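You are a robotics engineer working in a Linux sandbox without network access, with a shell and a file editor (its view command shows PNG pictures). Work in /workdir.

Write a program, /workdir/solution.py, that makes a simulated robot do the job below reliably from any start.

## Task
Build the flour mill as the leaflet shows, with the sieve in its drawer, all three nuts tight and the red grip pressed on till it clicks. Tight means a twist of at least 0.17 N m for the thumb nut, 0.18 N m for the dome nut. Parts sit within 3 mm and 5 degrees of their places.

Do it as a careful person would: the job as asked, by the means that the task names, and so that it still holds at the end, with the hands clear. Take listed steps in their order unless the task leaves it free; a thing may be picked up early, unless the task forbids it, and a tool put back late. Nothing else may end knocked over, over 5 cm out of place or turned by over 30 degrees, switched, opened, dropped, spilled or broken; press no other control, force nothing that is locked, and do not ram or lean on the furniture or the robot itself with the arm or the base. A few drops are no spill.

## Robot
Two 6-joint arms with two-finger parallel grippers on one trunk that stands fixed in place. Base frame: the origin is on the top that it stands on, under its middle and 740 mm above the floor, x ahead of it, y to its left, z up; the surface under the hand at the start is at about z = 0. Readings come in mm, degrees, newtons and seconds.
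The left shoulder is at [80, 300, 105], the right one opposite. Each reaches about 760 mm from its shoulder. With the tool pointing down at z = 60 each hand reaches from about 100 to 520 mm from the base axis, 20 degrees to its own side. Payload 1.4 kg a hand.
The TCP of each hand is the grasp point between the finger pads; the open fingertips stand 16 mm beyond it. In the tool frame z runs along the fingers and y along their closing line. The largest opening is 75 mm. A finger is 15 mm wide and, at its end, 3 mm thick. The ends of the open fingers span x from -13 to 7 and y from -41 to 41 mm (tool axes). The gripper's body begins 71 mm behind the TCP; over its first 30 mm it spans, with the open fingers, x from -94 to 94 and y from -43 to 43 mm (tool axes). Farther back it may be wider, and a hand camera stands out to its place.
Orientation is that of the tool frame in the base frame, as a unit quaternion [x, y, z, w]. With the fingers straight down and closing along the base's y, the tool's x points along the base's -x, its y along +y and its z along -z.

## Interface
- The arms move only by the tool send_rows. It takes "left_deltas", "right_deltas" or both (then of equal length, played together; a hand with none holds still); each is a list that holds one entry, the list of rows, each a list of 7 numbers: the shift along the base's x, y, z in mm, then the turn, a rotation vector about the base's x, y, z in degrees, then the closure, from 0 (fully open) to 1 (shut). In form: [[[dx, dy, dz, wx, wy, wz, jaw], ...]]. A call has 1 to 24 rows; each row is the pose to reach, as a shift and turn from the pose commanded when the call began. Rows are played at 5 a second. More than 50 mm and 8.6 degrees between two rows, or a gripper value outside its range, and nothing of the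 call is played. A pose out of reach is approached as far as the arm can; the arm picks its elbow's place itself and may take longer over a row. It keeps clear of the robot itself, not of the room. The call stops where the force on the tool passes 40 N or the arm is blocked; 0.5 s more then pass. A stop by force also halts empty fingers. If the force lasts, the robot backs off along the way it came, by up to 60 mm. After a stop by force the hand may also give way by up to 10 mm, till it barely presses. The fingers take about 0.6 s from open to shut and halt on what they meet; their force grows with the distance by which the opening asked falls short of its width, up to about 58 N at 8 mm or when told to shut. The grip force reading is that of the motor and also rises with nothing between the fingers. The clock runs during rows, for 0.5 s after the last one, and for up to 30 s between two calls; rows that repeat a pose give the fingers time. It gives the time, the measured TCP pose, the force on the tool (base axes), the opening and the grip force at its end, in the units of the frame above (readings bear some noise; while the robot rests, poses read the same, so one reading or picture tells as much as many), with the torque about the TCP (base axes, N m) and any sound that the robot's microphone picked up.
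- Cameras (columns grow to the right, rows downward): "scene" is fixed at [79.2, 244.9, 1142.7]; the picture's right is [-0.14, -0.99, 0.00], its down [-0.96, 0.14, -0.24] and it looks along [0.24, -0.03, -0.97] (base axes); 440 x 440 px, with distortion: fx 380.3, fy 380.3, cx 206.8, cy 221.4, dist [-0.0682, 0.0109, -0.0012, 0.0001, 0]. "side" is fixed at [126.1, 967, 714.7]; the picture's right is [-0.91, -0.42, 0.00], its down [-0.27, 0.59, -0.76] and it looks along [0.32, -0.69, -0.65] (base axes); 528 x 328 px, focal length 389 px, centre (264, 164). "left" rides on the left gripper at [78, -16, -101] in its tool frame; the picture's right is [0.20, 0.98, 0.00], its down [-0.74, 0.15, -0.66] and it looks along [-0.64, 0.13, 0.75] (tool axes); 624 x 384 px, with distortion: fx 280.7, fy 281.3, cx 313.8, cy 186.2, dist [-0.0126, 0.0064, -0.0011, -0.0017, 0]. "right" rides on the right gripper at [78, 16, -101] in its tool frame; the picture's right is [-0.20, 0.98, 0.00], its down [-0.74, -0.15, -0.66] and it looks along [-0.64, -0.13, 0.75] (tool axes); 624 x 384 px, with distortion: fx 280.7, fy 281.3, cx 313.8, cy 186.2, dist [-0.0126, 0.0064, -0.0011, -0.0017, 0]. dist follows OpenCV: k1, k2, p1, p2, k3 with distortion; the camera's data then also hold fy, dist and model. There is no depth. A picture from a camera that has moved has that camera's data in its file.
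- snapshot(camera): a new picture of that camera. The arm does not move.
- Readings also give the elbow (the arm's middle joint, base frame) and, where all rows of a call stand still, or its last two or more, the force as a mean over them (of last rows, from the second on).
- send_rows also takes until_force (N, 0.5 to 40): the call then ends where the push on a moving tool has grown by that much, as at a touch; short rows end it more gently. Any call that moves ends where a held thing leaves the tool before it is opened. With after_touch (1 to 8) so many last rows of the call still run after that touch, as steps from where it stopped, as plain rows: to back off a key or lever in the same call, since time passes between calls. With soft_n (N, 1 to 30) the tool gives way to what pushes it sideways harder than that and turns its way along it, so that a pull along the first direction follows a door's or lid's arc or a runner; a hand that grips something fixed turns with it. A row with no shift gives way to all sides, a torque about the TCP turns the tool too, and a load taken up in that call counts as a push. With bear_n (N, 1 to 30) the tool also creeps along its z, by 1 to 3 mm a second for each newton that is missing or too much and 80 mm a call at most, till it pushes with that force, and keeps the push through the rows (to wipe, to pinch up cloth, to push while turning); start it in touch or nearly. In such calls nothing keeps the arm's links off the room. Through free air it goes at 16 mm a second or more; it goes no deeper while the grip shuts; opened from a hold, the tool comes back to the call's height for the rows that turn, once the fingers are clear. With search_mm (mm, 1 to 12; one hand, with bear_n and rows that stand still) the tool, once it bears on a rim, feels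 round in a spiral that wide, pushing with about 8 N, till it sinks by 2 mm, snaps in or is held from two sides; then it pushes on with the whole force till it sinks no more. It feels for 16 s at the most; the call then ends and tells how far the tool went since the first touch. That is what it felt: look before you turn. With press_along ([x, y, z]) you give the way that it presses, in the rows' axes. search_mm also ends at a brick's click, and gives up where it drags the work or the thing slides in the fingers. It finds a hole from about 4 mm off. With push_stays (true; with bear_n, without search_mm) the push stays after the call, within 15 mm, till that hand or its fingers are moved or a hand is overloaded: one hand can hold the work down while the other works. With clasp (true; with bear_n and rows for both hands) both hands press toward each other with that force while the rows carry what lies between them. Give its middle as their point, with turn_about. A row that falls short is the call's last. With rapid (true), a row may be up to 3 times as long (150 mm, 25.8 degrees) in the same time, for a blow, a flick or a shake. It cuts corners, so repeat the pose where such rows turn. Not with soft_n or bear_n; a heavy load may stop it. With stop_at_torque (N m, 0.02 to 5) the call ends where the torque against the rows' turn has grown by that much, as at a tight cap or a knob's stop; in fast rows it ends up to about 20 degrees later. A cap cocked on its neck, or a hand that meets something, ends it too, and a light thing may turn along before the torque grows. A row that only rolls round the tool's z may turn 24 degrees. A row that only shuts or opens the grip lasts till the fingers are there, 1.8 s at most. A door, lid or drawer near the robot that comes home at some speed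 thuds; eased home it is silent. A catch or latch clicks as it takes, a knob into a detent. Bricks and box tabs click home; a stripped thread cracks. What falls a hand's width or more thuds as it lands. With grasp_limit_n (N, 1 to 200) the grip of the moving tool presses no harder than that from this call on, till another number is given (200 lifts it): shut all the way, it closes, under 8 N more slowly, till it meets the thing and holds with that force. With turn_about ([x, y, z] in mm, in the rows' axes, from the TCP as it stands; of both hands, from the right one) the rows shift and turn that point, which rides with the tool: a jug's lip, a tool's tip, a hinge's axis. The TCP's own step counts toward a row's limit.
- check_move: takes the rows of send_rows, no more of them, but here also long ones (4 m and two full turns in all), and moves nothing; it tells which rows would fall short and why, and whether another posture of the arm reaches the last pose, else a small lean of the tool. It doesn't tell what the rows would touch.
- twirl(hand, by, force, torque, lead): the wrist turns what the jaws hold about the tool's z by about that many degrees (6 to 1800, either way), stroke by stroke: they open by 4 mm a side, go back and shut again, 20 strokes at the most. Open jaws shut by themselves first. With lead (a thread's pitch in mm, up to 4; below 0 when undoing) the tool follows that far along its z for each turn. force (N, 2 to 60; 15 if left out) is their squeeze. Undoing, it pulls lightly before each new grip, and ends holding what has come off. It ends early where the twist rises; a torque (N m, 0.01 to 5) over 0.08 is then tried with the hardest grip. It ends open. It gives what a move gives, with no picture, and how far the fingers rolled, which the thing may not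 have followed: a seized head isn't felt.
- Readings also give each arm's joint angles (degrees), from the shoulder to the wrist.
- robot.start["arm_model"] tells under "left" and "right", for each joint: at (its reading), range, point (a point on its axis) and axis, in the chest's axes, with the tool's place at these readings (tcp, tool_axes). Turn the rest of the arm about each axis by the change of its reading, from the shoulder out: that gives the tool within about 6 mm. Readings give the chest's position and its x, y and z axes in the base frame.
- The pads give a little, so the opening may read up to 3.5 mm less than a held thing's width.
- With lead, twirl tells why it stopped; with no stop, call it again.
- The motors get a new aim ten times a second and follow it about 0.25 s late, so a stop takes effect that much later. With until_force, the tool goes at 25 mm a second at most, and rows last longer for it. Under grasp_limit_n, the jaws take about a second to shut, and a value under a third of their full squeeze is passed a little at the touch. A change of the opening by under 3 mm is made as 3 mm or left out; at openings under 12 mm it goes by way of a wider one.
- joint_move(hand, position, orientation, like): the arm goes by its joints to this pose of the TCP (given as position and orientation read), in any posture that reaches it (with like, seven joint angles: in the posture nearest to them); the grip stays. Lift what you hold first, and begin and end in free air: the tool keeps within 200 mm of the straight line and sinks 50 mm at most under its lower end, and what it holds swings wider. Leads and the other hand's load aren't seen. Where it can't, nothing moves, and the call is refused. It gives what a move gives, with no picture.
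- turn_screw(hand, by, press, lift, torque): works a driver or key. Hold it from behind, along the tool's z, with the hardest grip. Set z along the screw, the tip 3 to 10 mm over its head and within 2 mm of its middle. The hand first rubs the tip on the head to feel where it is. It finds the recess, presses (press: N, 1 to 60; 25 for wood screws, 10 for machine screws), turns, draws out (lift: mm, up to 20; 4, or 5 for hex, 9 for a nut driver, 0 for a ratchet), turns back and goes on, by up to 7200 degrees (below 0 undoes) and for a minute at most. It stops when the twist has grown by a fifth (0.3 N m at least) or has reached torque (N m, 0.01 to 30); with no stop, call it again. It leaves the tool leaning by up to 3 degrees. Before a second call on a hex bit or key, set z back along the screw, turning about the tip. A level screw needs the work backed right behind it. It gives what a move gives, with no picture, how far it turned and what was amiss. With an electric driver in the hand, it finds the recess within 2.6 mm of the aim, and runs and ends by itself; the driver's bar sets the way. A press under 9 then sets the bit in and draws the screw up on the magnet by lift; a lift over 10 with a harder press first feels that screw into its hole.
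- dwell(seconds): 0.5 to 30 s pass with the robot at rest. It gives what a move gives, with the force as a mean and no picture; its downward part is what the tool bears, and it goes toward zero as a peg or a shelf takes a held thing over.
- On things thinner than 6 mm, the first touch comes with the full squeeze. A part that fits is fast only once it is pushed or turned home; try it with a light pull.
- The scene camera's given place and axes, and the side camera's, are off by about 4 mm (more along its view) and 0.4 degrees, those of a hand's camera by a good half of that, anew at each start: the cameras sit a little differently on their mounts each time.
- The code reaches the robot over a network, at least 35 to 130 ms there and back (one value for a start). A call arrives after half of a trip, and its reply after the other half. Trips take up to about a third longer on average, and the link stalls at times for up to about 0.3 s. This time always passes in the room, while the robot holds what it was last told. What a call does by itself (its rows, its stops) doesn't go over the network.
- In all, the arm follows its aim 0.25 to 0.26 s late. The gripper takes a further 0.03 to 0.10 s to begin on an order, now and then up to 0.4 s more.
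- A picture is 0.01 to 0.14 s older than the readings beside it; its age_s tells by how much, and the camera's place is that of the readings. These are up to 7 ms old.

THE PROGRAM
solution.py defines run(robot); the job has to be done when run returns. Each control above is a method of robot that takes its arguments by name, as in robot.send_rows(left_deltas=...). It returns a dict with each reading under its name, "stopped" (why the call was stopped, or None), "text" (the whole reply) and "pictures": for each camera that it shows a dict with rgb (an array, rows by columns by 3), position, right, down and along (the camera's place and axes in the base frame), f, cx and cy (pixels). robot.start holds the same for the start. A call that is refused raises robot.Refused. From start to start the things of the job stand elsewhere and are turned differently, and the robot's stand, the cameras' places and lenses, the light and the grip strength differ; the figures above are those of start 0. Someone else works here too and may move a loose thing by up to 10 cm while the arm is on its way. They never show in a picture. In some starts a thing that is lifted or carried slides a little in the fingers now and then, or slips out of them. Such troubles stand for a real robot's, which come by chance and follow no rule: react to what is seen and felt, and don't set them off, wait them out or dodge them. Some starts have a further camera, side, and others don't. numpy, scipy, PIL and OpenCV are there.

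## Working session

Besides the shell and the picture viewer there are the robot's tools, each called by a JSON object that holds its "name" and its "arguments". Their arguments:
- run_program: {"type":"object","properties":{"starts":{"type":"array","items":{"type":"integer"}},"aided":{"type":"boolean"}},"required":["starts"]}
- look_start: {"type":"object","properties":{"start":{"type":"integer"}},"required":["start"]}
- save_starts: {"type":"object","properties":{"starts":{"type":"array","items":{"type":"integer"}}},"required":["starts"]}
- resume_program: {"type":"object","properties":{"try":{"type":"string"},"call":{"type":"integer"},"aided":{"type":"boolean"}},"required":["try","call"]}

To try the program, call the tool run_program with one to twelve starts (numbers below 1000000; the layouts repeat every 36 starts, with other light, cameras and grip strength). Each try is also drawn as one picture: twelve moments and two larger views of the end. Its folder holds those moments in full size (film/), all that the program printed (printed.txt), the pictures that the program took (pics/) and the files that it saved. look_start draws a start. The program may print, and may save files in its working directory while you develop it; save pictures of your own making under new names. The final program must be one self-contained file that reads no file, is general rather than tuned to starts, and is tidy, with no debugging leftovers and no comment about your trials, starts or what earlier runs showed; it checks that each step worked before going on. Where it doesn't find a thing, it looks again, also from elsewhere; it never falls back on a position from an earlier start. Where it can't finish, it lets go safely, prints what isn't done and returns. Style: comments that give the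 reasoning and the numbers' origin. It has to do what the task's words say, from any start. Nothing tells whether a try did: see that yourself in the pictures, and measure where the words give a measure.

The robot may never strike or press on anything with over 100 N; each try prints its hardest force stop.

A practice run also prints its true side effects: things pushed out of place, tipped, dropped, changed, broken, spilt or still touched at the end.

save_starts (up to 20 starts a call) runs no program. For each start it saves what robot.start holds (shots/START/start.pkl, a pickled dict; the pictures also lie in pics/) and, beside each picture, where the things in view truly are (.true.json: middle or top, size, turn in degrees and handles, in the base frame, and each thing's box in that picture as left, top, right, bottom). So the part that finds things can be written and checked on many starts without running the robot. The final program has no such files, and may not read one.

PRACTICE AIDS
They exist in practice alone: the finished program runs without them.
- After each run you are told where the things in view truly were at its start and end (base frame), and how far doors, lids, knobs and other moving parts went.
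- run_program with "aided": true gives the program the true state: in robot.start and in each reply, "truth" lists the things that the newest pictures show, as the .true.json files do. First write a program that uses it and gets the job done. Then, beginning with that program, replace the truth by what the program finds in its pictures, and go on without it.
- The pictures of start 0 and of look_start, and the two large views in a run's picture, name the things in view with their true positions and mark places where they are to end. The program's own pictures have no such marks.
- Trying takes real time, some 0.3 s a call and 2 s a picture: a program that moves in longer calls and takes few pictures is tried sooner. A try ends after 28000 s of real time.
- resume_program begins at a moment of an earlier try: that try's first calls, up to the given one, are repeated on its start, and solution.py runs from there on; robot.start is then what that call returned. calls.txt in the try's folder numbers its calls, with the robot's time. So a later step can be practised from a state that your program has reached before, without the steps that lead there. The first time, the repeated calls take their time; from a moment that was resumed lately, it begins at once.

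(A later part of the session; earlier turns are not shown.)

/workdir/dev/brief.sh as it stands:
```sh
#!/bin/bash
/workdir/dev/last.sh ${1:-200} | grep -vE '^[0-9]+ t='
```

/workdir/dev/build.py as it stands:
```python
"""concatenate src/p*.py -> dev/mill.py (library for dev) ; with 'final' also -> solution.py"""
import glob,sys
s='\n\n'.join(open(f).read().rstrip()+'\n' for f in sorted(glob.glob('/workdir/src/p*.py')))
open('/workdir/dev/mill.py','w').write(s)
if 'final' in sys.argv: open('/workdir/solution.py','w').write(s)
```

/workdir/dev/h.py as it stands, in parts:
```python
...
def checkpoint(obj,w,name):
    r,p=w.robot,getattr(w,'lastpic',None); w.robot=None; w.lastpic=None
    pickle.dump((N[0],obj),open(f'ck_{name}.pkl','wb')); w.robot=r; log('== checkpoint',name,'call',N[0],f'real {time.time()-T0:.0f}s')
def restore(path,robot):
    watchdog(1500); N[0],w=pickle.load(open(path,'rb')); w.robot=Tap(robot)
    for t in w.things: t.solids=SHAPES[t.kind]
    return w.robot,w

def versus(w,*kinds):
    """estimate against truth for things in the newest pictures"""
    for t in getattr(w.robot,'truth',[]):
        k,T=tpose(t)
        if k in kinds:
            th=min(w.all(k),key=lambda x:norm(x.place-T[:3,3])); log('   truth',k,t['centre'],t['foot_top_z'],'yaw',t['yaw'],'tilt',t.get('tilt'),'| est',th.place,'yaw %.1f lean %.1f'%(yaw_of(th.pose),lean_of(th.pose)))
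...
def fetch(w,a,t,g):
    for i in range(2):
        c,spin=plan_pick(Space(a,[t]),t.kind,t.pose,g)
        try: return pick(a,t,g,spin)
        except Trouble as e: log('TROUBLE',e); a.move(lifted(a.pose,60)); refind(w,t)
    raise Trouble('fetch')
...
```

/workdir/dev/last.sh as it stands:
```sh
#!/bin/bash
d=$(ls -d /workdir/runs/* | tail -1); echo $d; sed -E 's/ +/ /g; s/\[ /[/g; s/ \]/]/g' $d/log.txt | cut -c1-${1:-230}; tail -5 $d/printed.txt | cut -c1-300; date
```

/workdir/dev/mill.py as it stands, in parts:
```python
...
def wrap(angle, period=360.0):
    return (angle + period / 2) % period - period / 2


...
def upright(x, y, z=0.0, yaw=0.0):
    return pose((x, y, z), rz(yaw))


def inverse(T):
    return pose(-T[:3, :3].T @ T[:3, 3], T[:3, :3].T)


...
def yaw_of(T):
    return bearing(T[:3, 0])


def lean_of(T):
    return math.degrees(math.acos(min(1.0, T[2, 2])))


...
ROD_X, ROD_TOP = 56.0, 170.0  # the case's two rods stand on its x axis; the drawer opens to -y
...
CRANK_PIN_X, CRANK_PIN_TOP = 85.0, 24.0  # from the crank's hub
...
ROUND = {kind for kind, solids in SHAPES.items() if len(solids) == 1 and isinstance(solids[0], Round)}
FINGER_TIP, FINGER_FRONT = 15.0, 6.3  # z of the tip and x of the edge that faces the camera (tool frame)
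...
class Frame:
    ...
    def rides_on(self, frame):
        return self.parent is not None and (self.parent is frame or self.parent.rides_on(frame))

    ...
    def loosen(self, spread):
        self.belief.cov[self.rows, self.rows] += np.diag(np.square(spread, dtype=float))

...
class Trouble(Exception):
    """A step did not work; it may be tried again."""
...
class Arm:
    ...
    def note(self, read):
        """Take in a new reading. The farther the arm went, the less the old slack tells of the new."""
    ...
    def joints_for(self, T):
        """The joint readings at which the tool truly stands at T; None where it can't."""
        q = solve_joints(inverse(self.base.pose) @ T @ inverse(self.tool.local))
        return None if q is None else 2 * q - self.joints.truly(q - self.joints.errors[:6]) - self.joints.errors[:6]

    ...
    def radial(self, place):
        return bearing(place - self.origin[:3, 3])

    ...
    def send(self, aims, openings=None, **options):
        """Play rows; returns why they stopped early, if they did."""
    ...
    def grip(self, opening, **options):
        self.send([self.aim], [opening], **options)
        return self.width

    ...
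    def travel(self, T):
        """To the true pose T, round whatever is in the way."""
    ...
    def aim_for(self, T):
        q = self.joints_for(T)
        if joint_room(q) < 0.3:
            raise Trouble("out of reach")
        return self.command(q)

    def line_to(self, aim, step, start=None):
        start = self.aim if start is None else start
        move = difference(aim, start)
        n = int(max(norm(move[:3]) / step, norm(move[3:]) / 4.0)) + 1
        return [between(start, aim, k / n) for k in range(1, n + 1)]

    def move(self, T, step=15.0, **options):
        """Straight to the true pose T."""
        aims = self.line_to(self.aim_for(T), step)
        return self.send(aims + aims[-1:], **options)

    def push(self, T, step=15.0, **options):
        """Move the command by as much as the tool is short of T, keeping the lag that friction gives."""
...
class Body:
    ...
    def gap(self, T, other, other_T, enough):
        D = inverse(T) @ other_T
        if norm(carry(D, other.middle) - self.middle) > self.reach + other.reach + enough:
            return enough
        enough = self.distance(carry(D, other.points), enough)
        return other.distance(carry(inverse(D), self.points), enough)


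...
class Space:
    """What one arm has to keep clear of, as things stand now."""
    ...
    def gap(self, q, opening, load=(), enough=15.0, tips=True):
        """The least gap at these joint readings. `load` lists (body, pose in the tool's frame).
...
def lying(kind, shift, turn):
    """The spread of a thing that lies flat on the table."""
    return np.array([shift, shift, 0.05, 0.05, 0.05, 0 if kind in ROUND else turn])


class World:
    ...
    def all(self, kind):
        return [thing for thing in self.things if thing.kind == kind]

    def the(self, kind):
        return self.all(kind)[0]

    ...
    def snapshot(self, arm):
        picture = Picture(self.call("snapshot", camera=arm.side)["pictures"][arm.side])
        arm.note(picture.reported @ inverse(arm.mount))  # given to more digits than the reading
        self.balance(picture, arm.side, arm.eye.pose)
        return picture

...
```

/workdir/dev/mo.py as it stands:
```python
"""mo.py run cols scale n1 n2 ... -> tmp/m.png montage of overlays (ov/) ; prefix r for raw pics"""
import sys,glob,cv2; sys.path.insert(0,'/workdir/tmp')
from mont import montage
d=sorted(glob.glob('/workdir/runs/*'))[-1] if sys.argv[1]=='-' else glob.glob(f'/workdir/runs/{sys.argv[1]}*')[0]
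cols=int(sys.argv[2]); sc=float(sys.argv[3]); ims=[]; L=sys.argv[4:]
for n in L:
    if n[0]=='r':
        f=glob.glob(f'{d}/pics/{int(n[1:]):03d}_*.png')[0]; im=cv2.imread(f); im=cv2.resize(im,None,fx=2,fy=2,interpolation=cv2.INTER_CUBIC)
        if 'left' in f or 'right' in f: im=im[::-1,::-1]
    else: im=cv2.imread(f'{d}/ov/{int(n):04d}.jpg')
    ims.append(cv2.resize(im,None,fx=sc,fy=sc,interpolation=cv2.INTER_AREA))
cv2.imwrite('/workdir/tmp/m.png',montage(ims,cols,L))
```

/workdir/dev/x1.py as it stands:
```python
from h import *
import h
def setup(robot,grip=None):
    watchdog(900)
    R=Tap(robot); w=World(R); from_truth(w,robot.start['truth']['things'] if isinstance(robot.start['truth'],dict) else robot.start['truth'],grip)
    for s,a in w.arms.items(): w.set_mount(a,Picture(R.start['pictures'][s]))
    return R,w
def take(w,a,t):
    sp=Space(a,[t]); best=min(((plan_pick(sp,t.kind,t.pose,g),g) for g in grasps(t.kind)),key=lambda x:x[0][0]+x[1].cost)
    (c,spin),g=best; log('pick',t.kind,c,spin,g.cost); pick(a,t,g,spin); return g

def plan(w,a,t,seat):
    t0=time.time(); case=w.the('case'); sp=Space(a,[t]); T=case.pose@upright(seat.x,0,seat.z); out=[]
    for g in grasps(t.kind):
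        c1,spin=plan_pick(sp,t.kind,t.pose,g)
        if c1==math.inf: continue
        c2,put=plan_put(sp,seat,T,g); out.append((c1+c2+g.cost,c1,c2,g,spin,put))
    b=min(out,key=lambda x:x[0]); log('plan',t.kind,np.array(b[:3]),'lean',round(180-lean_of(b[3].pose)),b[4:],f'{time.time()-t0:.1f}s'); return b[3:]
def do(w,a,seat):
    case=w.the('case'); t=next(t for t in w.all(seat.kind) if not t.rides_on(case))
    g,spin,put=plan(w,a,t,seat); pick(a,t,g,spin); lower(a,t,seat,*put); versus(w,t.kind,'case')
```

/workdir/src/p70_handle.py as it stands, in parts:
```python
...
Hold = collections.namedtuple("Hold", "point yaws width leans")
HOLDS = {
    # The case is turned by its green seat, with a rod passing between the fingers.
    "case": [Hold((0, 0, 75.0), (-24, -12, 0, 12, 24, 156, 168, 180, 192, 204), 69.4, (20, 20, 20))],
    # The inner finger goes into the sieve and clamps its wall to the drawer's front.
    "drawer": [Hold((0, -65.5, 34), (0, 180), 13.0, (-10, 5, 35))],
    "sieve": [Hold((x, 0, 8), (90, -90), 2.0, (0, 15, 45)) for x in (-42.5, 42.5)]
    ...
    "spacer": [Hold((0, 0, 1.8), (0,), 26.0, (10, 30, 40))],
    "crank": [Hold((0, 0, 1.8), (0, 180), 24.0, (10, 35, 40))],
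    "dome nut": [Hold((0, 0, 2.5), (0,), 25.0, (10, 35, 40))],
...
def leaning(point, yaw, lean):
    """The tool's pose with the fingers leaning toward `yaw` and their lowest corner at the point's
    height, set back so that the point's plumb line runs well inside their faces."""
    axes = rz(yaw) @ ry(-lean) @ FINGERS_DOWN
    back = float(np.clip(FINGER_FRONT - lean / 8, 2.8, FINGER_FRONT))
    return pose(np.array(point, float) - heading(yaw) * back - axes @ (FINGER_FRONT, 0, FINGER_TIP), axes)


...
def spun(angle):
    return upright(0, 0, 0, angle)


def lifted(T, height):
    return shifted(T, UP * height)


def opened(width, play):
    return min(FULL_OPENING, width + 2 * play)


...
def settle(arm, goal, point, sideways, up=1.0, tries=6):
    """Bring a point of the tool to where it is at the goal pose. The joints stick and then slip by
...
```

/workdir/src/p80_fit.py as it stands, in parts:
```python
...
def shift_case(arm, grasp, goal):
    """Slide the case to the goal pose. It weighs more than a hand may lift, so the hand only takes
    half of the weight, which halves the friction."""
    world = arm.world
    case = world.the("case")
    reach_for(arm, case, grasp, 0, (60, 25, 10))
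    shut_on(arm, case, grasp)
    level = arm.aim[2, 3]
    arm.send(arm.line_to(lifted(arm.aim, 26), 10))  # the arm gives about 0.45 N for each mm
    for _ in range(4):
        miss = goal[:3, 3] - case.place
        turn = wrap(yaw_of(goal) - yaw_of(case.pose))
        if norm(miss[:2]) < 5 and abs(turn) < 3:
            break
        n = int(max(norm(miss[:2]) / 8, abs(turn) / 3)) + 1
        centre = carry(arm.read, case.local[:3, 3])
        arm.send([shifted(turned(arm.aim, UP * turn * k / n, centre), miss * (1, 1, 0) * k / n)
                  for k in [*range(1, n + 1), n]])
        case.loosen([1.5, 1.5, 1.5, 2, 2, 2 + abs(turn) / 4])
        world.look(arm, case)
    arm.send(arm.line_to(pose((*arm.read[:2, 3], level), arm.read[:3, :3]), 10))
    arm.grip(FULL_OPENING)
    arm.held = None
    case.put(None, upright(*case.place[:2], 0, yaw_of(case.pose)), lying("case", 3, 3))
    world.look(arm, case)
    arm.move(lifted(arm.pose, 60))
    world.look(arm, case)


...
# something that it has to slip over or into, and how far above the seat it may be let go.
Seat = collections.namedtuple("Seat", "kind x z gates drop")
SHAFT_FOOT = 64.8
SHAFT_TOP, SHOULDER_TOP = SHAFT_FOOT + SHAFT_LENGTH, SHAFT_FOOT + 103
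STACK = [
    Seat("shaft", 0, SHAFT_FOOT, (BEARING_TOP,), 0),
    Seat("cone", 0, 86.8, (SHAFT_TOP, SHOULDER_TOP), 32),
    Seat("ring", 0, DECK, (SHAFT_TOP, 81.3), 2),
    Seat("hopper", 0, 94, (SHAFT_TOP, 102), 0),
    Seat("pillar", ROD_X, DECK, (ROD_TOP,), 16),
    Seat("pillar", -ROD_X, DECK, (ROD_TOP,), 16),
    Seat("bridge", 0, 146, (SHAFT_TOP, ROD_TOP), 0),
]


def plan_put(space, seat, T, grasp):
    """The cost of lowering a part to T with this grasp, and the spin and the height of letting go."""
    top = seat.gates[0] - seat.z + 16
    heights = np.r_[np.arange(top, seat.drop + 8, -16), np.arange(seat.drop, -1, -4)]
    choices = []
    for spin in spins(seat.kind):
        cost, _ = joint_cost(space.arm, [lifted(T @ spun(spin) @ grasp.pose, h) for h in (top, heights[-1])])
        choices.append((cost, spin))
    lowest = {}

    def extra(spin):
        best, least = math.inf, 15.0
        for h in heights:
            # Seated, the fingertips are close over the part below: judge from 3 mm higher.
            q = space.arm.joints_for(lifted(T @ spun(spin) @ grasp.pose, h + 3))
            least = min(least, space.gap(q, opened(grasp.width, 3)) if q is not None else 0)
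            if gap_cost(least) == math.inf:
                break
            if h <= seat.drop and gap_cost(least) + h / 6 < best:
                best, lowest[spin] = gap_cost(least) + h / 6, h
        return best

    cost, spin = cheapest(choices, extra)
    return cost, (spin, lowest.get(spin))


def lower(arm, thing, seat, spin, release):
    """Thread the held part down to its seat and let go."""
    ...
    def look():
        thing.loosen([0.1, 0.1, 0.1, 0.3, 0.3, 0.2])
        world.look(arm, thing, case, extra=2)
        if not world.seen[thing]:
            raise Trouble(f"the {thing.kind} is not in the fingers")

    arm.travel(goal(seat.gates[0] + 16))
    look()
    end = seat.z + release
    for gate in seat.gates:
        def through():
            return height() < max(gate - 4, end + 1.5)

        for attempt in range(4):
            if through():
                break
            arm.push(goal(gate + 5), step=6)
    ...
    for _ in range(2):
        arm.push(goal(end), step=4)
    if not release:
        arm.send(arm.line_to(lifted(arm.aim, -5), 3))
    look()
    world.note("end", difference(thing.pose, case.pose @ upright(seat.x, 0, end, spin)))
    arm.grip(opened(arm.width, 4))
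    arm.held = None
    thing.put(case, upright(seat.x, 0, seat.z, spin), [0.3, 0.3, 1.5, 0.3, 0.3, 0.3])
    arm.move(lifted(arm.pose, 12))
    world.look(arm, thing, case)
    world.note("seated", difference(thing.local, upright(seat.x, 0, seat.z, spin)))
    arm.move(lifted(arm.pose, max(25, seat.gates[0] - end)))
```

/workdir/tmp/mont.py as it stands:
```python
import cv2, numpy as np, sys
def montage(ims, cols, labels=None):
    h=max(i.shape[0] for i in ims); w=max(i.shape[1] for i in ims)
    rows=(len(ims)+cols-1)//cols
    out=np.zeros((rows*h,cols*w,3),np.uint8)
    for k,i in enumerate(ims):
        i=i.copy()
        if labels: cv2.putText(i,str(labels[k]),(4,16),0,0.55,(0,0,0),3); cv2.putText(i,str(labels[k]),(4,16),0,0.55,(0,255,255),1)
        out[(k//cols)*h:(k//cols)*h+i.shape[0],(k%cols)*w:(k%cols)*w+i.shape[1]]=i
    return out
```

```bash
cd /workdir; dev/brief.sh 270; dev/last.sh 100 | grep -E '^[0-9]+ t=' | cut -c1-30 | head -20
```

```text
/workdir/runs/023_start0
snap 0.7835958003997803
 > (36, 20, {}, False) hand -34.9 [-0.3 -1.1 1.3] lean 0.2 nut -13.0 M [0.06, -0.02, 0.05] w 36.1 [377.0, 239.0, 85.0] -52.0
 > (0, 14, {}, False) hand 105.0 [0. 0.6 1.7] lean 0.3 nut 125.0 M [-0.17, -0.18, -0.02] w 22.7 [377.0, 239.0, 85.0] -52.0
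 > (36, 20, {}, False) hand -34.8 [-0. -1.1 0.9] lean 0.2 nut 125.0 M [0.01, -0.01, 0.02] w 35.8 [377.0, 239.0, 85.0] -52.0
 > (0, 14, {}, False) hand 59.5 [0.6 0.7 0.9] lean 0.3 nut -138.0 M [0.0, -0.15, -0.13] w 22.8 [377.0, 239.0, 85.0] -52.0
 > (36, 20, {}, False) hand 105.1 [-1.3 0.1 -0.8] lean 0.2 nut -138.0 M [0.0, -0.01, -0.01] w 35.8 [377.0, 239.0, 85.0] -52.0
 > (0, 12, {'stop_at_torque': 0.1}, False) hand -35.3 [1.1 0.1 -0.8] lean 0.4 nut 91.0 M [0.24, -0.39, 0.09] w 22.8 [377.0, 239.0, 85.0] -52.0
 > (36, 20, {}, False) hand 104.9 [0.3 0.4 0.5] lean 0.3 nut 91.0 M [0.01, -0.01, 0.01] w 35.8 [377.0, 239.0, 85.0] -52.0
 > (0, 12, {'stop_at_torque': 0.1}, True) hand -10.2 [1.1 -0. 0.3] lean 1.1 nut -26.0 M [0.19, -0.04, -0.08] w 22.8 [377.0, 239.0, 85.0] -52.0
 > (36, 20, {}, False) hand -34.4 [-1.7 0.1 -1.1] lean 0.4 nut -26.0 M [0.01, -0.08, 0.03] w 35.8 [377.0, 239.0, 85.0] -52.0
 > (0, 14, {}, False) hand 104.7 [0.4 -0.9 -0.] lean 0.8 nut 115.0 M [0.06, 0.29, -0.03] w 23.5 [377.0, 239.0, 85.0] -52.0
 > (36, 20, {}, False) hand -34.4 [-0.8 -1.2 0.1] lean 0.3 nut 115.0 M [0.02, -0.04, 0.06] w 36.5 [377.0, 239.0, 85.0] -52.0
 > (0, 14, {}, False) hand 60.0 [-0.3 1.8 0.3] lean 0.1 nut -149.0 M [0.21, 0.0, -0.06] w 23.6 [377.0, 239.0, 85.0] -52.0
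 > (36, 20, {}, False) hand 105.4 [-1.6 0.6 1.6] lean 0.4 nut -149.0 M [-0.07, -0.02, -0.06] w 35.8 [377.0, 239.0, 85.0] -52.0
 > (0, 18, {'stop_at_torque': 0.1}, False) hand -34.3 [1.5 -0.2 1.] lean 0.2 nut 69.0 M [0.07, -0.06, 0.07] w 23.6 [377.0, 239.0, 85.0] -52.0
 > (36, 20, {}, False) hand 105.3 [-0.9 0.1 -1.] lean 0.4 nut 69.0 M [-0.02, -0.05, -0.03] w 35.6 [377.0, 239.0, 85.0] -52.0
 > (0, 18, {'stop_at_torque': 0.1}, True) hand 10.6 [0.8 0.9 -0.8] lean 1.1 nut -27.0 M [0.14, -0.14, -0.06] w 23.6 [377.0, 239.0, 85.0] -52.0
 > (36, 20, {}, False) hand -34.2 [-0.5 0.1 -0.5] lean 0.2 nut -27.0 M [-0.0, -0.11, 0.12] w 35.8 [377.0, 239.0, 85.0] -52.0
 > (0, 14, {}, False) hand 104.9 [-0.1 0.3 -0.1] lean 0.8 nut 114.0 M [0.14, 0.4, -0.01] w 23.5 [377.0, 239.0, 85.0] -52.0
 > (36, 20, {}, False) hand -34.1 [-1. -0.5 0.5] lean 0.1 nut 114.0 M [-0.02, -0.06, 0.04] w 35.5 [377.0, 239.0, 85.0] -52.0
 > (0, 14, {}, False) hand 60.1 [-0.6 0.9 0.4] lean 0.4 nut -150.0 M [0.22, -0.01, -0.01] w 23.8 [377.0, 239.0, 85.0] -52.0
 > (36, 20, {}, False) hand 105.8 [-2.2 1.6 -0.5] lean 0.4 nut -150.0 M [0.02, -0.03, -0.01] w 35.8 [377.0, 239.0, 85.0] -52.0
 > (0, 8, {'stop_at_torque': 0.1}, False) hand -34.4 [1.9 -0.5 -0.4] lean 0.5 nut 66.0 M [0.08, -0.06, 0.08] w 23.4 [377.0, 239.0, 85.0] -52.0
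 > (36, 20, {}, False) hand 105.8 [-1.4 -0.5 1.1] lean 0.4 nut 66.0 M [-0.02, -0.01, -0.05] w 36.4 [377.0, 239.0, 85.0] -52.0
 > (0, 8, {'stop_at_torque': 0.1}, True) hand 15.9 [0.4 0.8 1.1] lean 0.6 nut -26.0 M [0.12, -0.05, -0.04] w 23.5 [377.0, 239.0, 85.0] -52.0
 > (36, 20, {}, False) hand -34.3 [-1.3 -0.2 -0.1] lean 0.2 nut -26.0 M [0.05, -0.02, 0.02] w 35.5 [377.0, 239.0, 85.0] -52.0
 > (0, 14, {}, False) hand 104.8 [-0.1 -0.2 0.3] lean 0.6 nut 116.0 M [0.1, 0.27, -0.01] w 23.4 [377.0, 239.0, 85.0] -52.0
 > (36, 20, {}, False) hand -34.5 [-1. -2.4 0.7] lean 0.1 nut 116.0 M [-0.04, 0.1, 0.01] w 36.4 [377.0, 239.0, 85.0] -52.0
 > (0, 14, {}, False) hand 59.8 [-0.7 0.7 0.8] lean 0.6 nut -149.0 M [0.19, 0.03, -0.05] w 23.6 [377.0, 239.0, 85.0] -52.0
 > (36, 20, {}, False) hand 105.4 [-0.5 0.8 -0.6] lean 0.3 nut -148.0 M [-0.0, -0.04, 0.03] w 35.8 [377.0, 239.0, 85.0] -52.0
 > (0, 12, {'stop_at_torque': 0.15}, False) hand -34.7 [1.2 -0.1 -1.] lean 0.5 nut 69.0 M [0.04, -0.35, 0.05] w 23.6 [377.0, 239.0, 85.0] -52.0
 > (36, 20, {}, False) hand 105.6 [-0.9 0.9 -1.2] lean 0.4 nut 69.0 M [-0.02, 0.01, -0.04] w 35.6 [377.0, 239.0, 85.0] -52.0
 > (0, 12, {'stop_at_torque': 0.15}, True) hand 6.8 [1.1 0.7 -0.7] lean 1.1 nut -31.0 M [0.11, -0.06, -0.1] w 23.6 [377.0, 239.0, 85.0] -52.0
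 > (36, 20, {}, False) hand -34.0 [-0.5 -0.8 0.] lean 0.0 nut -31.0 M [0.0, -0.01, -0.02] w 35.8 [377.0, 239.0, 85.0] -52.0
 > (0, 14, {}, False) hand 105.6 [0.4 -0.2 0.1] lean 0.8 nut 110.0 M [-0.18, -0.12, -0.13] w 23.6 [377.0, 238.0, 85.0] -52.0
 > (36, 20, {}, False) hand -34.0 [-1. -1.1 0.5] lean 0.1 nut 110.0 M [0.03, -0.04, 0.07] w 35.8 [377.0, 238.0, 85.0] -52.0
 > (0, 14, {}, False) hand 59.9 [-0.4 0.4 0.8] lean 0.5 nut -155.0 M [0.03, -0.09, -0.06] w 23.8 [377.0, 238.0, 85.0] -52.0
 > (36, 20, {}, False) hand 105.7 [-1.4 0.1 2.3] lean 0.4 nut -155.0 M [-0.05, -0.07, -0.05] w 35.8 [377.0, 238.0, 85.0] -52.0
 > (0, 12, {'stop_at_torque': 0.06}, False) hand -33.7 [0.9 0. 1.9] lean 0.3 nut 60.0 M [0.03, 0.0, 0.07] w 22.8 [377.0, 238.0, 85.0] -52.0
 > (36, 20, {}, False) hand 105.7 [-2.3 -0.1 0.2] lean 0.4 nut 60.0 M [-0.0, -0.01, -0.01] w 35.8 [377.0, 238.0, 85.0] -52.0
 > (0, 12, {'stop_at_torque': 0.06}, True) hand 33.9 [0.4 1.6 0.3] lean 0.7 nut -17.0 M [0.15, -0.24, -0.02] w 22.9 [377.0, 238.0, 85.0] -52.0
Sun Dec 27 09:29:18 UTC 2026
486 t=719.2 r1.8 l 9 d [-3.2 1
487 t=722.5 r4.6 l 12 d [3. -1
488 t=725.1 r2.2 l 9 d [-2.9 1
489 t=727.7 r3.5 l 9 d [-1.5 -
490 t=729.4 r1.3 l 4 d [4.3 -2
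491 t=735.5 r7.6 l 14 d [-2.9 
492 t=738.1 r1.9 l 9 d [2.9 -1
493 t=743.1 r7.1 l 14 d [-2.9 
494 t=744.7 r1.3 l 3 d [1.6 3.
495 t=747.9 r4.0 l 12 d [2.9 -
496 t=750.6 r2.2 l 9 d [-2.9 1
497 t=753.2 r2.8 l 9 d [-1.5 -
498 t=754.8 r0.9 l 4 d [4.3 -2
499 t=759.7 r4.7 l 10 d [-2.9 
500 t=762.3 r1.5 l 9 d [2.9 -1
501 t=766.1 r3.6 l 10 d [-2.9 
502 t=767.7 r0.9 l 4 d [1.8 6.
503 t=771.0 r3.4 l 12 d [2.9 -
504 t=773.6 r1.9 l 9 d [-2.9 1
505 t=776.2 r2.7 l 9 d [-1.5 -
```

```bash
cd /workdir
cat > src/p85_screw.py <<'EOF'
# ----------------------------------------------------------------------------
# Nuts. The hand can't point straight down at the top of the mill, so the whole
# arm swings the leaning fingers about the thread, stroke by stroke.
# ----------------------------------------------------------------------------

NUT_HOLD = 3.5  # the fingertips stay this far over the nut's foot, clear of what it is screwed down on
NUT_PLAY = 6.0  # on the way back each finger stands off by this much
SNUG, TIGHT = 0.11, 0.25  # N m: the first firm rise, and well over the 0.18 asked but under the fingers' slip


def plan_stroke(space, kind, T):
    """The grasp and the first and last spin of the longest clockwise stroke round a nut at T."""
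    best = (None, 0, 0)
    opening = opened(HOLDS[kind][0].width, NUT_PLAY)
    facing = round(space.arm.radial(T[:3, 3]) - yaw_of(T))
    for lean in (30, 35, 25, 40, 45):
        grasp, first = leaning((0, 0, NUT_HOLD), 0, lean), None
        for spin in range(facing + 80, facing - 85, -5):
            qs = [space.arm.joints_for(lifted(T @ spun(spin) @ grasp, h)) for h in (-8, 3, 12)]
            if min(map(joint_room, qs)) < 5 or space.gap(qs[1], opening, enough=8) < 4:
                first = None
                continue
            first = spin if first is None else first
            if first - spin > best[1] - best[2]:
                best = (grasp, first, spin)
    return best


class Spanner:
    """One arm's strokes on one nut."""

    def __init__(self, arm, nut):
        self.arm, self.nut = arm, nut
        self.grasp, self.first, self.last = plan_stroke(Space(arm, [nut]), nut.kind, nut.pose)
        if self.first - self.last < 40:
            raise Trouble(f"no room to turn the {nut.kind}")
        self.width = HOLDS[nut.kind][0].width
        self.open = opened(self.width, NUT_PLAY)

    def goal(self, spin, height=0.0):
        return lifted(self.nut.pose @ spun(spin) @ self.grasp, height)

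    def spin(self):
        return self.first + wrap(yaw_of(inverse(self.nut.pose) @ self.arm.pose @ inverse(self.grasp)) - self.first)

    def arc(self, start, end, height=0.0):
        """Rows of up to 20 degrees; the last is repeated, as rapid rows cut corners."""
        spins = np.linspace(start, end, int(abs(end - start) / 20.01) + 2)[1:]
        return [self.arm.aim_for(self.goal(spin, height)) for spin in (*spins, end)]

    def line_up(self):
        if not self.arm.world.look(self.arm, self.nut):
            raise Trouble(f"the {self.nut.kind} is not on its thread")
        settle(self.arm, self.goal(self.first), (FINGER_FRONT, 0, FINGER_TIP), 2.2, 1.6, tries=2)

    def spin_down(self, press):
        """A quick stroke and back, for a nut that runs freely."""
        forth, back = [self.arm.aim] + self.arc(self.first, self.last, -press), self.arc(self.last, self.first)
        back.insert(0, forth[-1])
        return self.arm.send(forth + back, [0] * len(forth) + [self.open] * len(back), rapid=True)

    def twist(self, by, torque):
        """Grip and turn till the torque is met; tells the turn made and whether it was."""
        arm, start = self.arm, self.spin()
        if abs(arm.grip(0) - self.width + 1) > 3:
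            raise Trouble(f"the fingers missed the {self.nut.kind}")
        stopped = arm.send(self.arc(start, start - by), rapid=True, stop_at_torque=torque)
        end = self.spin()
        back = [arm.aim] + self.arc(end, self.first)
        arm.send(back, [self.open] * len(back), rapid=True)
        return start - end, "torque" in (stopped or "")


def screw_down(arm, nut, seat):
    """Run a nut that sits on its thread down to its seat and tighten it."""
    spanner = Spanner(arm, nut)
    stroke = spanner.first - spanner.last
    arm.world.note("stroke", round(180 - lean_of(spanner.grasp)), spanner.first, spanner.last)

    def sink(turn):
        nut.local = lifted(nut.local, -turn / 360 * seat.pitch)
        nut.loosen([0, 0, 0.25, 0, 0, 0])

    arm.grip(spanner.open)
    arm.travel(spanner.goal(spanner.first, 25))
    arm.world.look(arm, nut)
    arm.move(spanner.goal(spanner.first), step=8)
    snug = False
    for n in range(int(16 * 360 / stroke)):
        left = nut.local[2, 3] - seat.z
        if n % 3 == 0 or left < 1.8:
            spanner.line_up()
            left = nut.local[2, 3] - seat.z
        arm.world.note("left", round(left, 2))
        # The pictures give the height to half a millimetre; within that of the seat, go by feel.
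        if left > 0.8 + stroke / 360 * seat.pitch:
            spanner.spin_down(6 if n < 3 else 0)  # some 3 N of push, till the thread has caught
            sink(stroke)
            continue
        turn, met = spanner.twist(25 if snug else stroke, TIGHT if snug else SNUG)
        arm.world.note("twist", round(turn), met)
        sink(turn)
        if snug and met:
            arm.move(lifted(arm.pose, 30))
            return
        snug = met
    raise Trouble(f"the {nut.kind} does not get tight")
EOF
python - <<'EOF'
s=open('src/p80_fit.py').read()
s=s.replace('''Seat = collections.namedtuple("Seat", "kind x z gates drop")''','''Seat = collections.namedtuple("Seat", "kind x z gates drop thread pitch on", defaults=(0, 0, 0, "case"))''')
s=s.replace('''    Seat("bridge", 0, 146, (SHAFT_TOP, ROD_TOP), 0),
''','''    Seat("bridge", 0, 146, (SHAFT_TOP, ROD_TOP), 0),
    Seat("thumb nut", ROD_X, 156, (ROD_TOP,), 0, 6, 1.0),
    Seat("thumb nut", -ROD_X, 156, (ROD_TOP,), 0, 6, 1.0),
    Seat("bush", 0, 147, (SHAFT_TOP, SHOULDER_TOP, 156), 0),
    Seat("spacer", 0, SHOULDER_TOP, (SHAFT_TOP,), 0),
    Seat("crank", 0, SHOULDER_TOP + 9, (SHAFT_TOP,), 0),
    Seat("dome nut", 0, SHOULDER_TOP + 19, (SHAFT_TOP,), 0, 6, 1.25),
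    Seat("grip", CRANK_PIN_X, 8, (CRANK_PIN_TOP,), 0, 6, 0, "crank"),
''')
s=s.replace('''    top = seat.gates[0] - seat.z + 16
    heights = np.r_[np.arange(top, seat.drop + 8, -16), np.arange(seat.drop, -1, -4)]''','''    T, top = lifted(T, seat.thread), seat.gates[0] - seat.z - seat.thread + 16
    heights = np.r_[np.arange(top, seat.drop + 8, -16), np.arange(seat.drop, -1, -4)]''')
s=s.replace('''    case = world.the("case")

    def goal(z):''','''    case = world.the(seat.on)

    def goal(z):''')
s=s.replace("end = seat.z + release","end = seat.z + seat.thread + release")
s=s.replace("thing.put(case, upright(seat.x, 0, seat.z, spin), [0.3, 0.3, 1.5, 0.3, 0.3, 0.3])","thing.put(case, upright(seat.x, 0, seat.z + seat.thread, spin), [0.2, 0.2, 1.5, 0.2, 0.2, 0 if thing.kind in ROUND else 1.5])")
open('src/p80_fit.py','w').write(s)
s=open('src/p70_handle.py').read()
s=s.replace('''    "crank": [Hold((0, 0, 1.8), (0, 180), 24.0, (10, 35, 40))],''','''    "crank": [Hold((0, 0, 1.8), (0, 180, -25, 25, 155, 205), 24.0, (10, 35, 40)),
              Hold((CRANK_PIN_X, 0, 10.5), range(0, 360, 30), 8.0, (10, 30, 45))],''')
s+='''

def put_down(arm, thing, T):
    """Stand the held thing on the table at T."""
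    world = arm.world

    def goal(height):
        return lifted(T @ inverse(thing.local), height)

    arm.travel(goal(30))
    if not world.look(arm, thing):
        raise Trouble(f"the {thing.kind} is not in the fingers")
    arm.move(goal(4), step=8)
    arm.push(goal(0), step=3)
    arm.send(arm.line_to(lifted(arm.aim, -5), 3))
    place, yaw = thing.place, yaw_of(thing.pose)
    arm.grip(opened(arm.width, 7))
    arm.held = None
    thing.put(None, upright(*place[:2], 0, yaw), lying(thing.kind, 2, 3))
    arm.move(lifted(arm.pose, 45))
    world.look(arm, thing)
'''
open('src/p70_handle.py','w').write(s)
EOF
python dev/build.py
cat > solution.py <<'EOF'
import sys; sys.path.insert(0,'/workdir/dev')
from x1 import *
def run(robot):
    R,w=restore('/workdir/runs/021_start0/ck_tight.pkl',robot); a=w.arms['left']; case=w.the('case')
    a.move(lifted(a.pose,30))
    def step(seat):
        t=next(t for t in w.all(seat.kind) if not t.rides_on(case))
        g,spin,put=plan(w,a,t,seat); fetch(w,a,t,g); lower(a,t,seat,*put); versus(w,t.kind,'case'); return t
    t=step(STACK[8]); screw_down(a,t,STACK[8]); R.snapshot(camera='left'); versus(w,'thumb nut'); checkpoint(w,w,'nut2')
    step(STACK[9]); checkpoint(w,w,'bush')
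    step(STACK[10]); checkpoint(w,w,'spacer')
EOF
```

```text
(no output)
```

{"name": "resume_program", "arguments": {"try": "021_start0", "call": 484, "aided": true}}

```text
start 0: the program crashed; ended at 912 s after 93 calls; force stops 0; side effects: none; picture: runs/024_start0/film.png
truly, at the start (base frame, mm): mill case middle [398.0, 226.0, 85.0], turned -91.0 degrees; flour drawer middle [185.0, 432.0, 24.0], turned 13.0 degrees; flour sieve middle [353.0, 386.0, 10.0], turned 175.0 degrees; mill shaft middle [480.0, 94.0, 72.0], turned -89.0 degrees; grinding cone middle [227.0, 244.0, 13.0], turned 120.0 degrees; grinding ring middle [264.0, 83.0, 14.0], turned 20.0 degrees; mill hopper middle [476.0, -16.0, 23.0], turned -91.0 degrees; pillar middle [368.0, 91.0, 41.0], turned -89.0 degrees; pillar middle [424.0, 93.0, 41.0], turned -89.0 degrees; bridge bar middle [390.0, 584.0, 5.0], turned 3.0 degrees; bearing bush middle [154.0, 114.0, 9.0], turned 124.0 degrees; copper spacer middle [450.0, -101.0, 5.0], turned -49.0 degrees; crank middle [607.0, 546.0, 12.0], turned 104.0 degrees; thumb nut middle [309.0, 2.0, 6.0], turned -82.0 degrees; thumb nut middle [372.0, -57.0, 6.0], turned -23.0 degrees; dome nut middle [208.0, -104.0, 12.0], turned -16.0 degrees
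truly, at the end (base frame, mm): mill case middle [377.0, 239.0, 85.0], turned -52.0 degrees; flour drawer middle [185.0, 432.0, 24.0], turned 13.0 degrees; flour sieve middle [345.0, 395.0, 10.0], turned 172.0 degrees; mill shaft middle [377.0, 239.0, 132.0], turned -65.0 degrees; grinding cone middle [376.0, 239.0, 100.0], turned 111.0 degrees; grinding ring middle [377.0, 239.0, 88.0], turned 115.0 degrees; mill hopper middle [377.0, 239.0, 117.0], turned -81.0 degrees; pillar middle [342.0, 283.0, 110.0], turned -84.0 degrees; bridge bar middle [377.0, 239.0, 151.0], turned -52.0 degrees; bearing bush middle [154.0, 114.0, 9.0], turned 124.0 degrees; copper spacer middle [450.0, -101.0, 5.0], turned -49.0 degrees; crank middle [607.0, 546.0, 12.0], turned 104.0 degrees; thumb nut middle [411.0, 195.0, 162.0], turned -55.0 degrees; thumb nut middle [342.0, 283.0, 162.0], turned 21.0 degrees; dome nut middle [208.0, -104.0, 12.0], turned -16.0 degrees; crank grip middle [213.0, 3.0, 19.0], turned -154.0 degrees
Traceback (most recent call last):
  File "solution.py", line 10, in run
    step(STACK[9]); checkpoint(w,w,'bush')
    ~~~~^^^^^^^^^^
  File "solution.py", line 8, in step
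    g,spin,put=plan(w,a,t,seat); fetch(w,a,t,g); lower(a,t,seat,*put); versus(w,t.kind,'case'); return t
                                 ~~~~~^^^^^^^^^
  File "/workdir/dev/h.py", line 88, in fetch
    raise Trouble('fetch')
mill.Trouble: fetch
```

```bash
cd /workdir; dev/brief.sh 190
```

```text
/workdir/runs/024_start0
plan thumb nut [0.8 0.1 0.7] lean 30 (330, (45, np.float64(0.0))) 0.8s
489 look 1.0s thumb nut n102 e0.76 f0.55 s4 d1.9 | spacer n75 e0.70 f0.32 s2 d0.7
491 look 0.8s thumb nut n115 e0.80 f0.38 s4 d1.4 | spacer n47 e0.72 f0.21 s1 d0.3
493 look 0.8s thumb nut n123 e0.76 f0.31 s3 d1.0 | spacer n46 e0.70 f0.29 s0 d0.2
496 look 0.9s thumb nut n95 e0.78 f0.28 s4 d1.3
498 look 1.0s thumb nut n93 e0.84 f0.25 s5 d1.7
502 look 1.0s case n181 e0.61 f0.56 s2 d0.9 | bridge n290 e0.59 f0.60 s7 d1.5 | rack n57 e0.69 f0.47 s3 d0.6 | thumb nut WIDE n88 e0.79 f0.74 s2 d2.2
504 look 1.1s case n175 e0.61 f0.58 s4 d1.1 | bridge n290 e0.59 f0.60 s7 d1.1 | rack n53 e0.69 f0.43 s3 d0.6 | thumb nut n90 e0.75 f0.70 s1 d1.2
 * aligned [-0.2 -0.5 2.5 0.3 0.1 -0.1]
 * sank to [0.8 -0.4 -6. 0.3 -0.1 -0.3]
513 look 1.5s case n240 e0.62 f0.61 s5 d0.7 | bridge n280 e0.63 f0.52 s9 d1.3 | hopper n197 e0.61 f0.50 s9 d0.5 | thumb nut n91 e0.74 f0.66 s3 d2.0
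 * end [1.3 0.2 -0.5 0.7 -0.1 0.1]
516 look 1.3s case n163 e0.61 f0.57 s3 d0.9 | bridge n272 e0.60 f0.55 s6 d0.9 | hopper n190 e0.61 f0.49 s9 d0.5 | thumb nut n120 e0.70 f0.77 s2 d0.3
 * seated [0. -0. 6.1 -0. 0.1 0.]
 truth case [377.0, 239.0, 85.0] [0.0, 170.0] yaw -52.0 tilt 0 | est [376.6 238.9 0.] yaw -52.3 lean 0.0
 truth thumb nut [411.0, 194.0, 162.0] [156.0, 168.0] yaw -55.0 tilt 0 | est [410.7 194.6 156.3] yaw -52.3 lean 1.9
 truth thumb nut [342.0, 283.0, 168.0] [162.0, 174.0] yaw 28.0 tilt 0 | est [342.4 283.1 162.1] yaw -7.3 lean 0.1
 * stroke 30 74 -61
520 look 1.4s bridge n185 e0.60 f0.74 s10 d1.7 | drawer n366 e0.65 f0.35 s4 d0.7 | thumb nut WIDE n115 e0.80 f0.51 s2 d0.7
522 look 0.9s bridge n270 e0.57 f0.71 s8 d1.5 | hopper n81 e0.73 f0.36 s8 d0.5 | thumb nut n127 e0.75 f0.57 s1 d0.4
 * left 6.04
 * left 5.67
 * left 5.29
526 look 1.1s bridge n271 e0.58 f0.68 s15 d1.5 | hopper n81 e0.73 f0.46 s5 d0.3 | thumb nut n126 e0.78 f0.57 s0 d0.4
 * left 4.82
 * left 4.45
 * left 4.07
532 look 0.9s bridge n276 e0.60 f0.68 s8 d1.2 | hopper n77 e0.74 f0.35 s4 d0.3 | thumb nut n126 e0.74 f0.59 s0 d0.2
 * left 3.92
 * left 3.54
 * left 3.17
536 look 0.9s bridge n279 e0.62 f0.67 s6 d0.7 | hopper n78 e0.73 f0.42 s5 d0.3 | thumb nut n126 e0.71 f0.61 s1 d0.4
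 * left 2.9
 * left 2.52
 * left 2.15
540 look 0.8s bridge n279 e0.62 f0.71 s6 d0.9 | hopper n82 e0.79 f0.44 s2 d0.2 | thumb nut n126 e0.68 f0.56 s1 d0.3
 * left 1.65
542 look 0.8s bridge n278 e0.62 f0.74 s4 d0.6 | hopper n79 e0.73 f0.33 s2 d0.3 | thumb nut n124 e0.67 f0.52 s1 d0.3
 * left 1.3
545 look 0.9s bridge n280 e0.61 f0.70 s3 d0.6 | hopper n83 e0.76 f0.31 s2 d0.2 | thumb nut n121 e0.72 f0.54 s0 d0.2
 * left 0.97
 * twist 135 False
549 look 0.8s bridge n278 e0.62 f0.71 s9 d1.5 | hopper n83 e0.76 f0.43 s3 d0.3 | thumb nut n119 e0.73 f0.54 s1 d0.2
 * left 0.52
 * twist 132 True
553 look 0.9s bridge n283 e0.61 f0.71 s7 d1.5 | hopper n85 e0.79 f0.32 s2 d0.2 | thumb nut n119 e0.73 f0.52 s1 d0.4
 * left 0.16
 * twist 4 True
 truth thumb nut [411.0, 195.0, 162.0] [156.0, 168.0] yaw -55.0 tilt 0 | est [410.7 194.5 156.4] yaw -52.3 lean 1.9
 truth thumb nut [342.0, 283.0, 162.0] [156.0, 168.0] yaw 21.0 tilt 0 | est [341.9 283.2 156.2] yaw -7.3 lean 2.2
== checkpoint nut2 call 558 real 124s
plan bush [5.2 0.7 4.5] lean 30 (135, (45, np.float64(0.0))) 0.7s
562 look 0.9s bush n128 e0.74 f0.38 s7 d2.7 | grip n50 e0.89 f0.48 s2 d1.7 | spacer n46 e0.57 f0.29 s0 d0.7
564 look 0.8s bush n154 e0.66 f0.33 s3 d1.1 | grip n25 e0.93 f0.33 s0 d0.2
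566 look 0.8s bush BAD n169 e0.67 f-0.02 s3 d0.9
TROUBLE the bush is not where it was
refound bush [154. 114. 0.]
571 look 0.9s bush n129 e0.75 f0.43 s3 d1.8 | grip n55 e0.88 f0.52 s1 d0.9 | spacer n46 e0.59 f0.28 s1 d0.7
573 look 0.9s bush n154 e0.67 f0.30 s2 d0.8 | grip n24 e0.94 f0.32 s0 d0.1
575 look 0.7s bush BAD n169 e0.67 f0.01 s4 d0.8
TROUBLE the bush is not where it was
refound bush [154. 114. 0.]
    g,spin,put=plan(w,a,t,seat); fetch(w,a,t,g); lower(a,t,seat,*put); versus(w,t.kind,'case'); return t
                                 ~~~~~^^^^^^^^^
  File "/workdir/dev/h.py", line 88, in fetch
    raise Trouble('fetch')
mill.Trouble: fetch
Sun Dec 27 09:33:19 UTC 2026
```

```bash
cd /workdir; python dev/mo.py - 2 0.6 562 566 549 516
```

```text
(no output)
```

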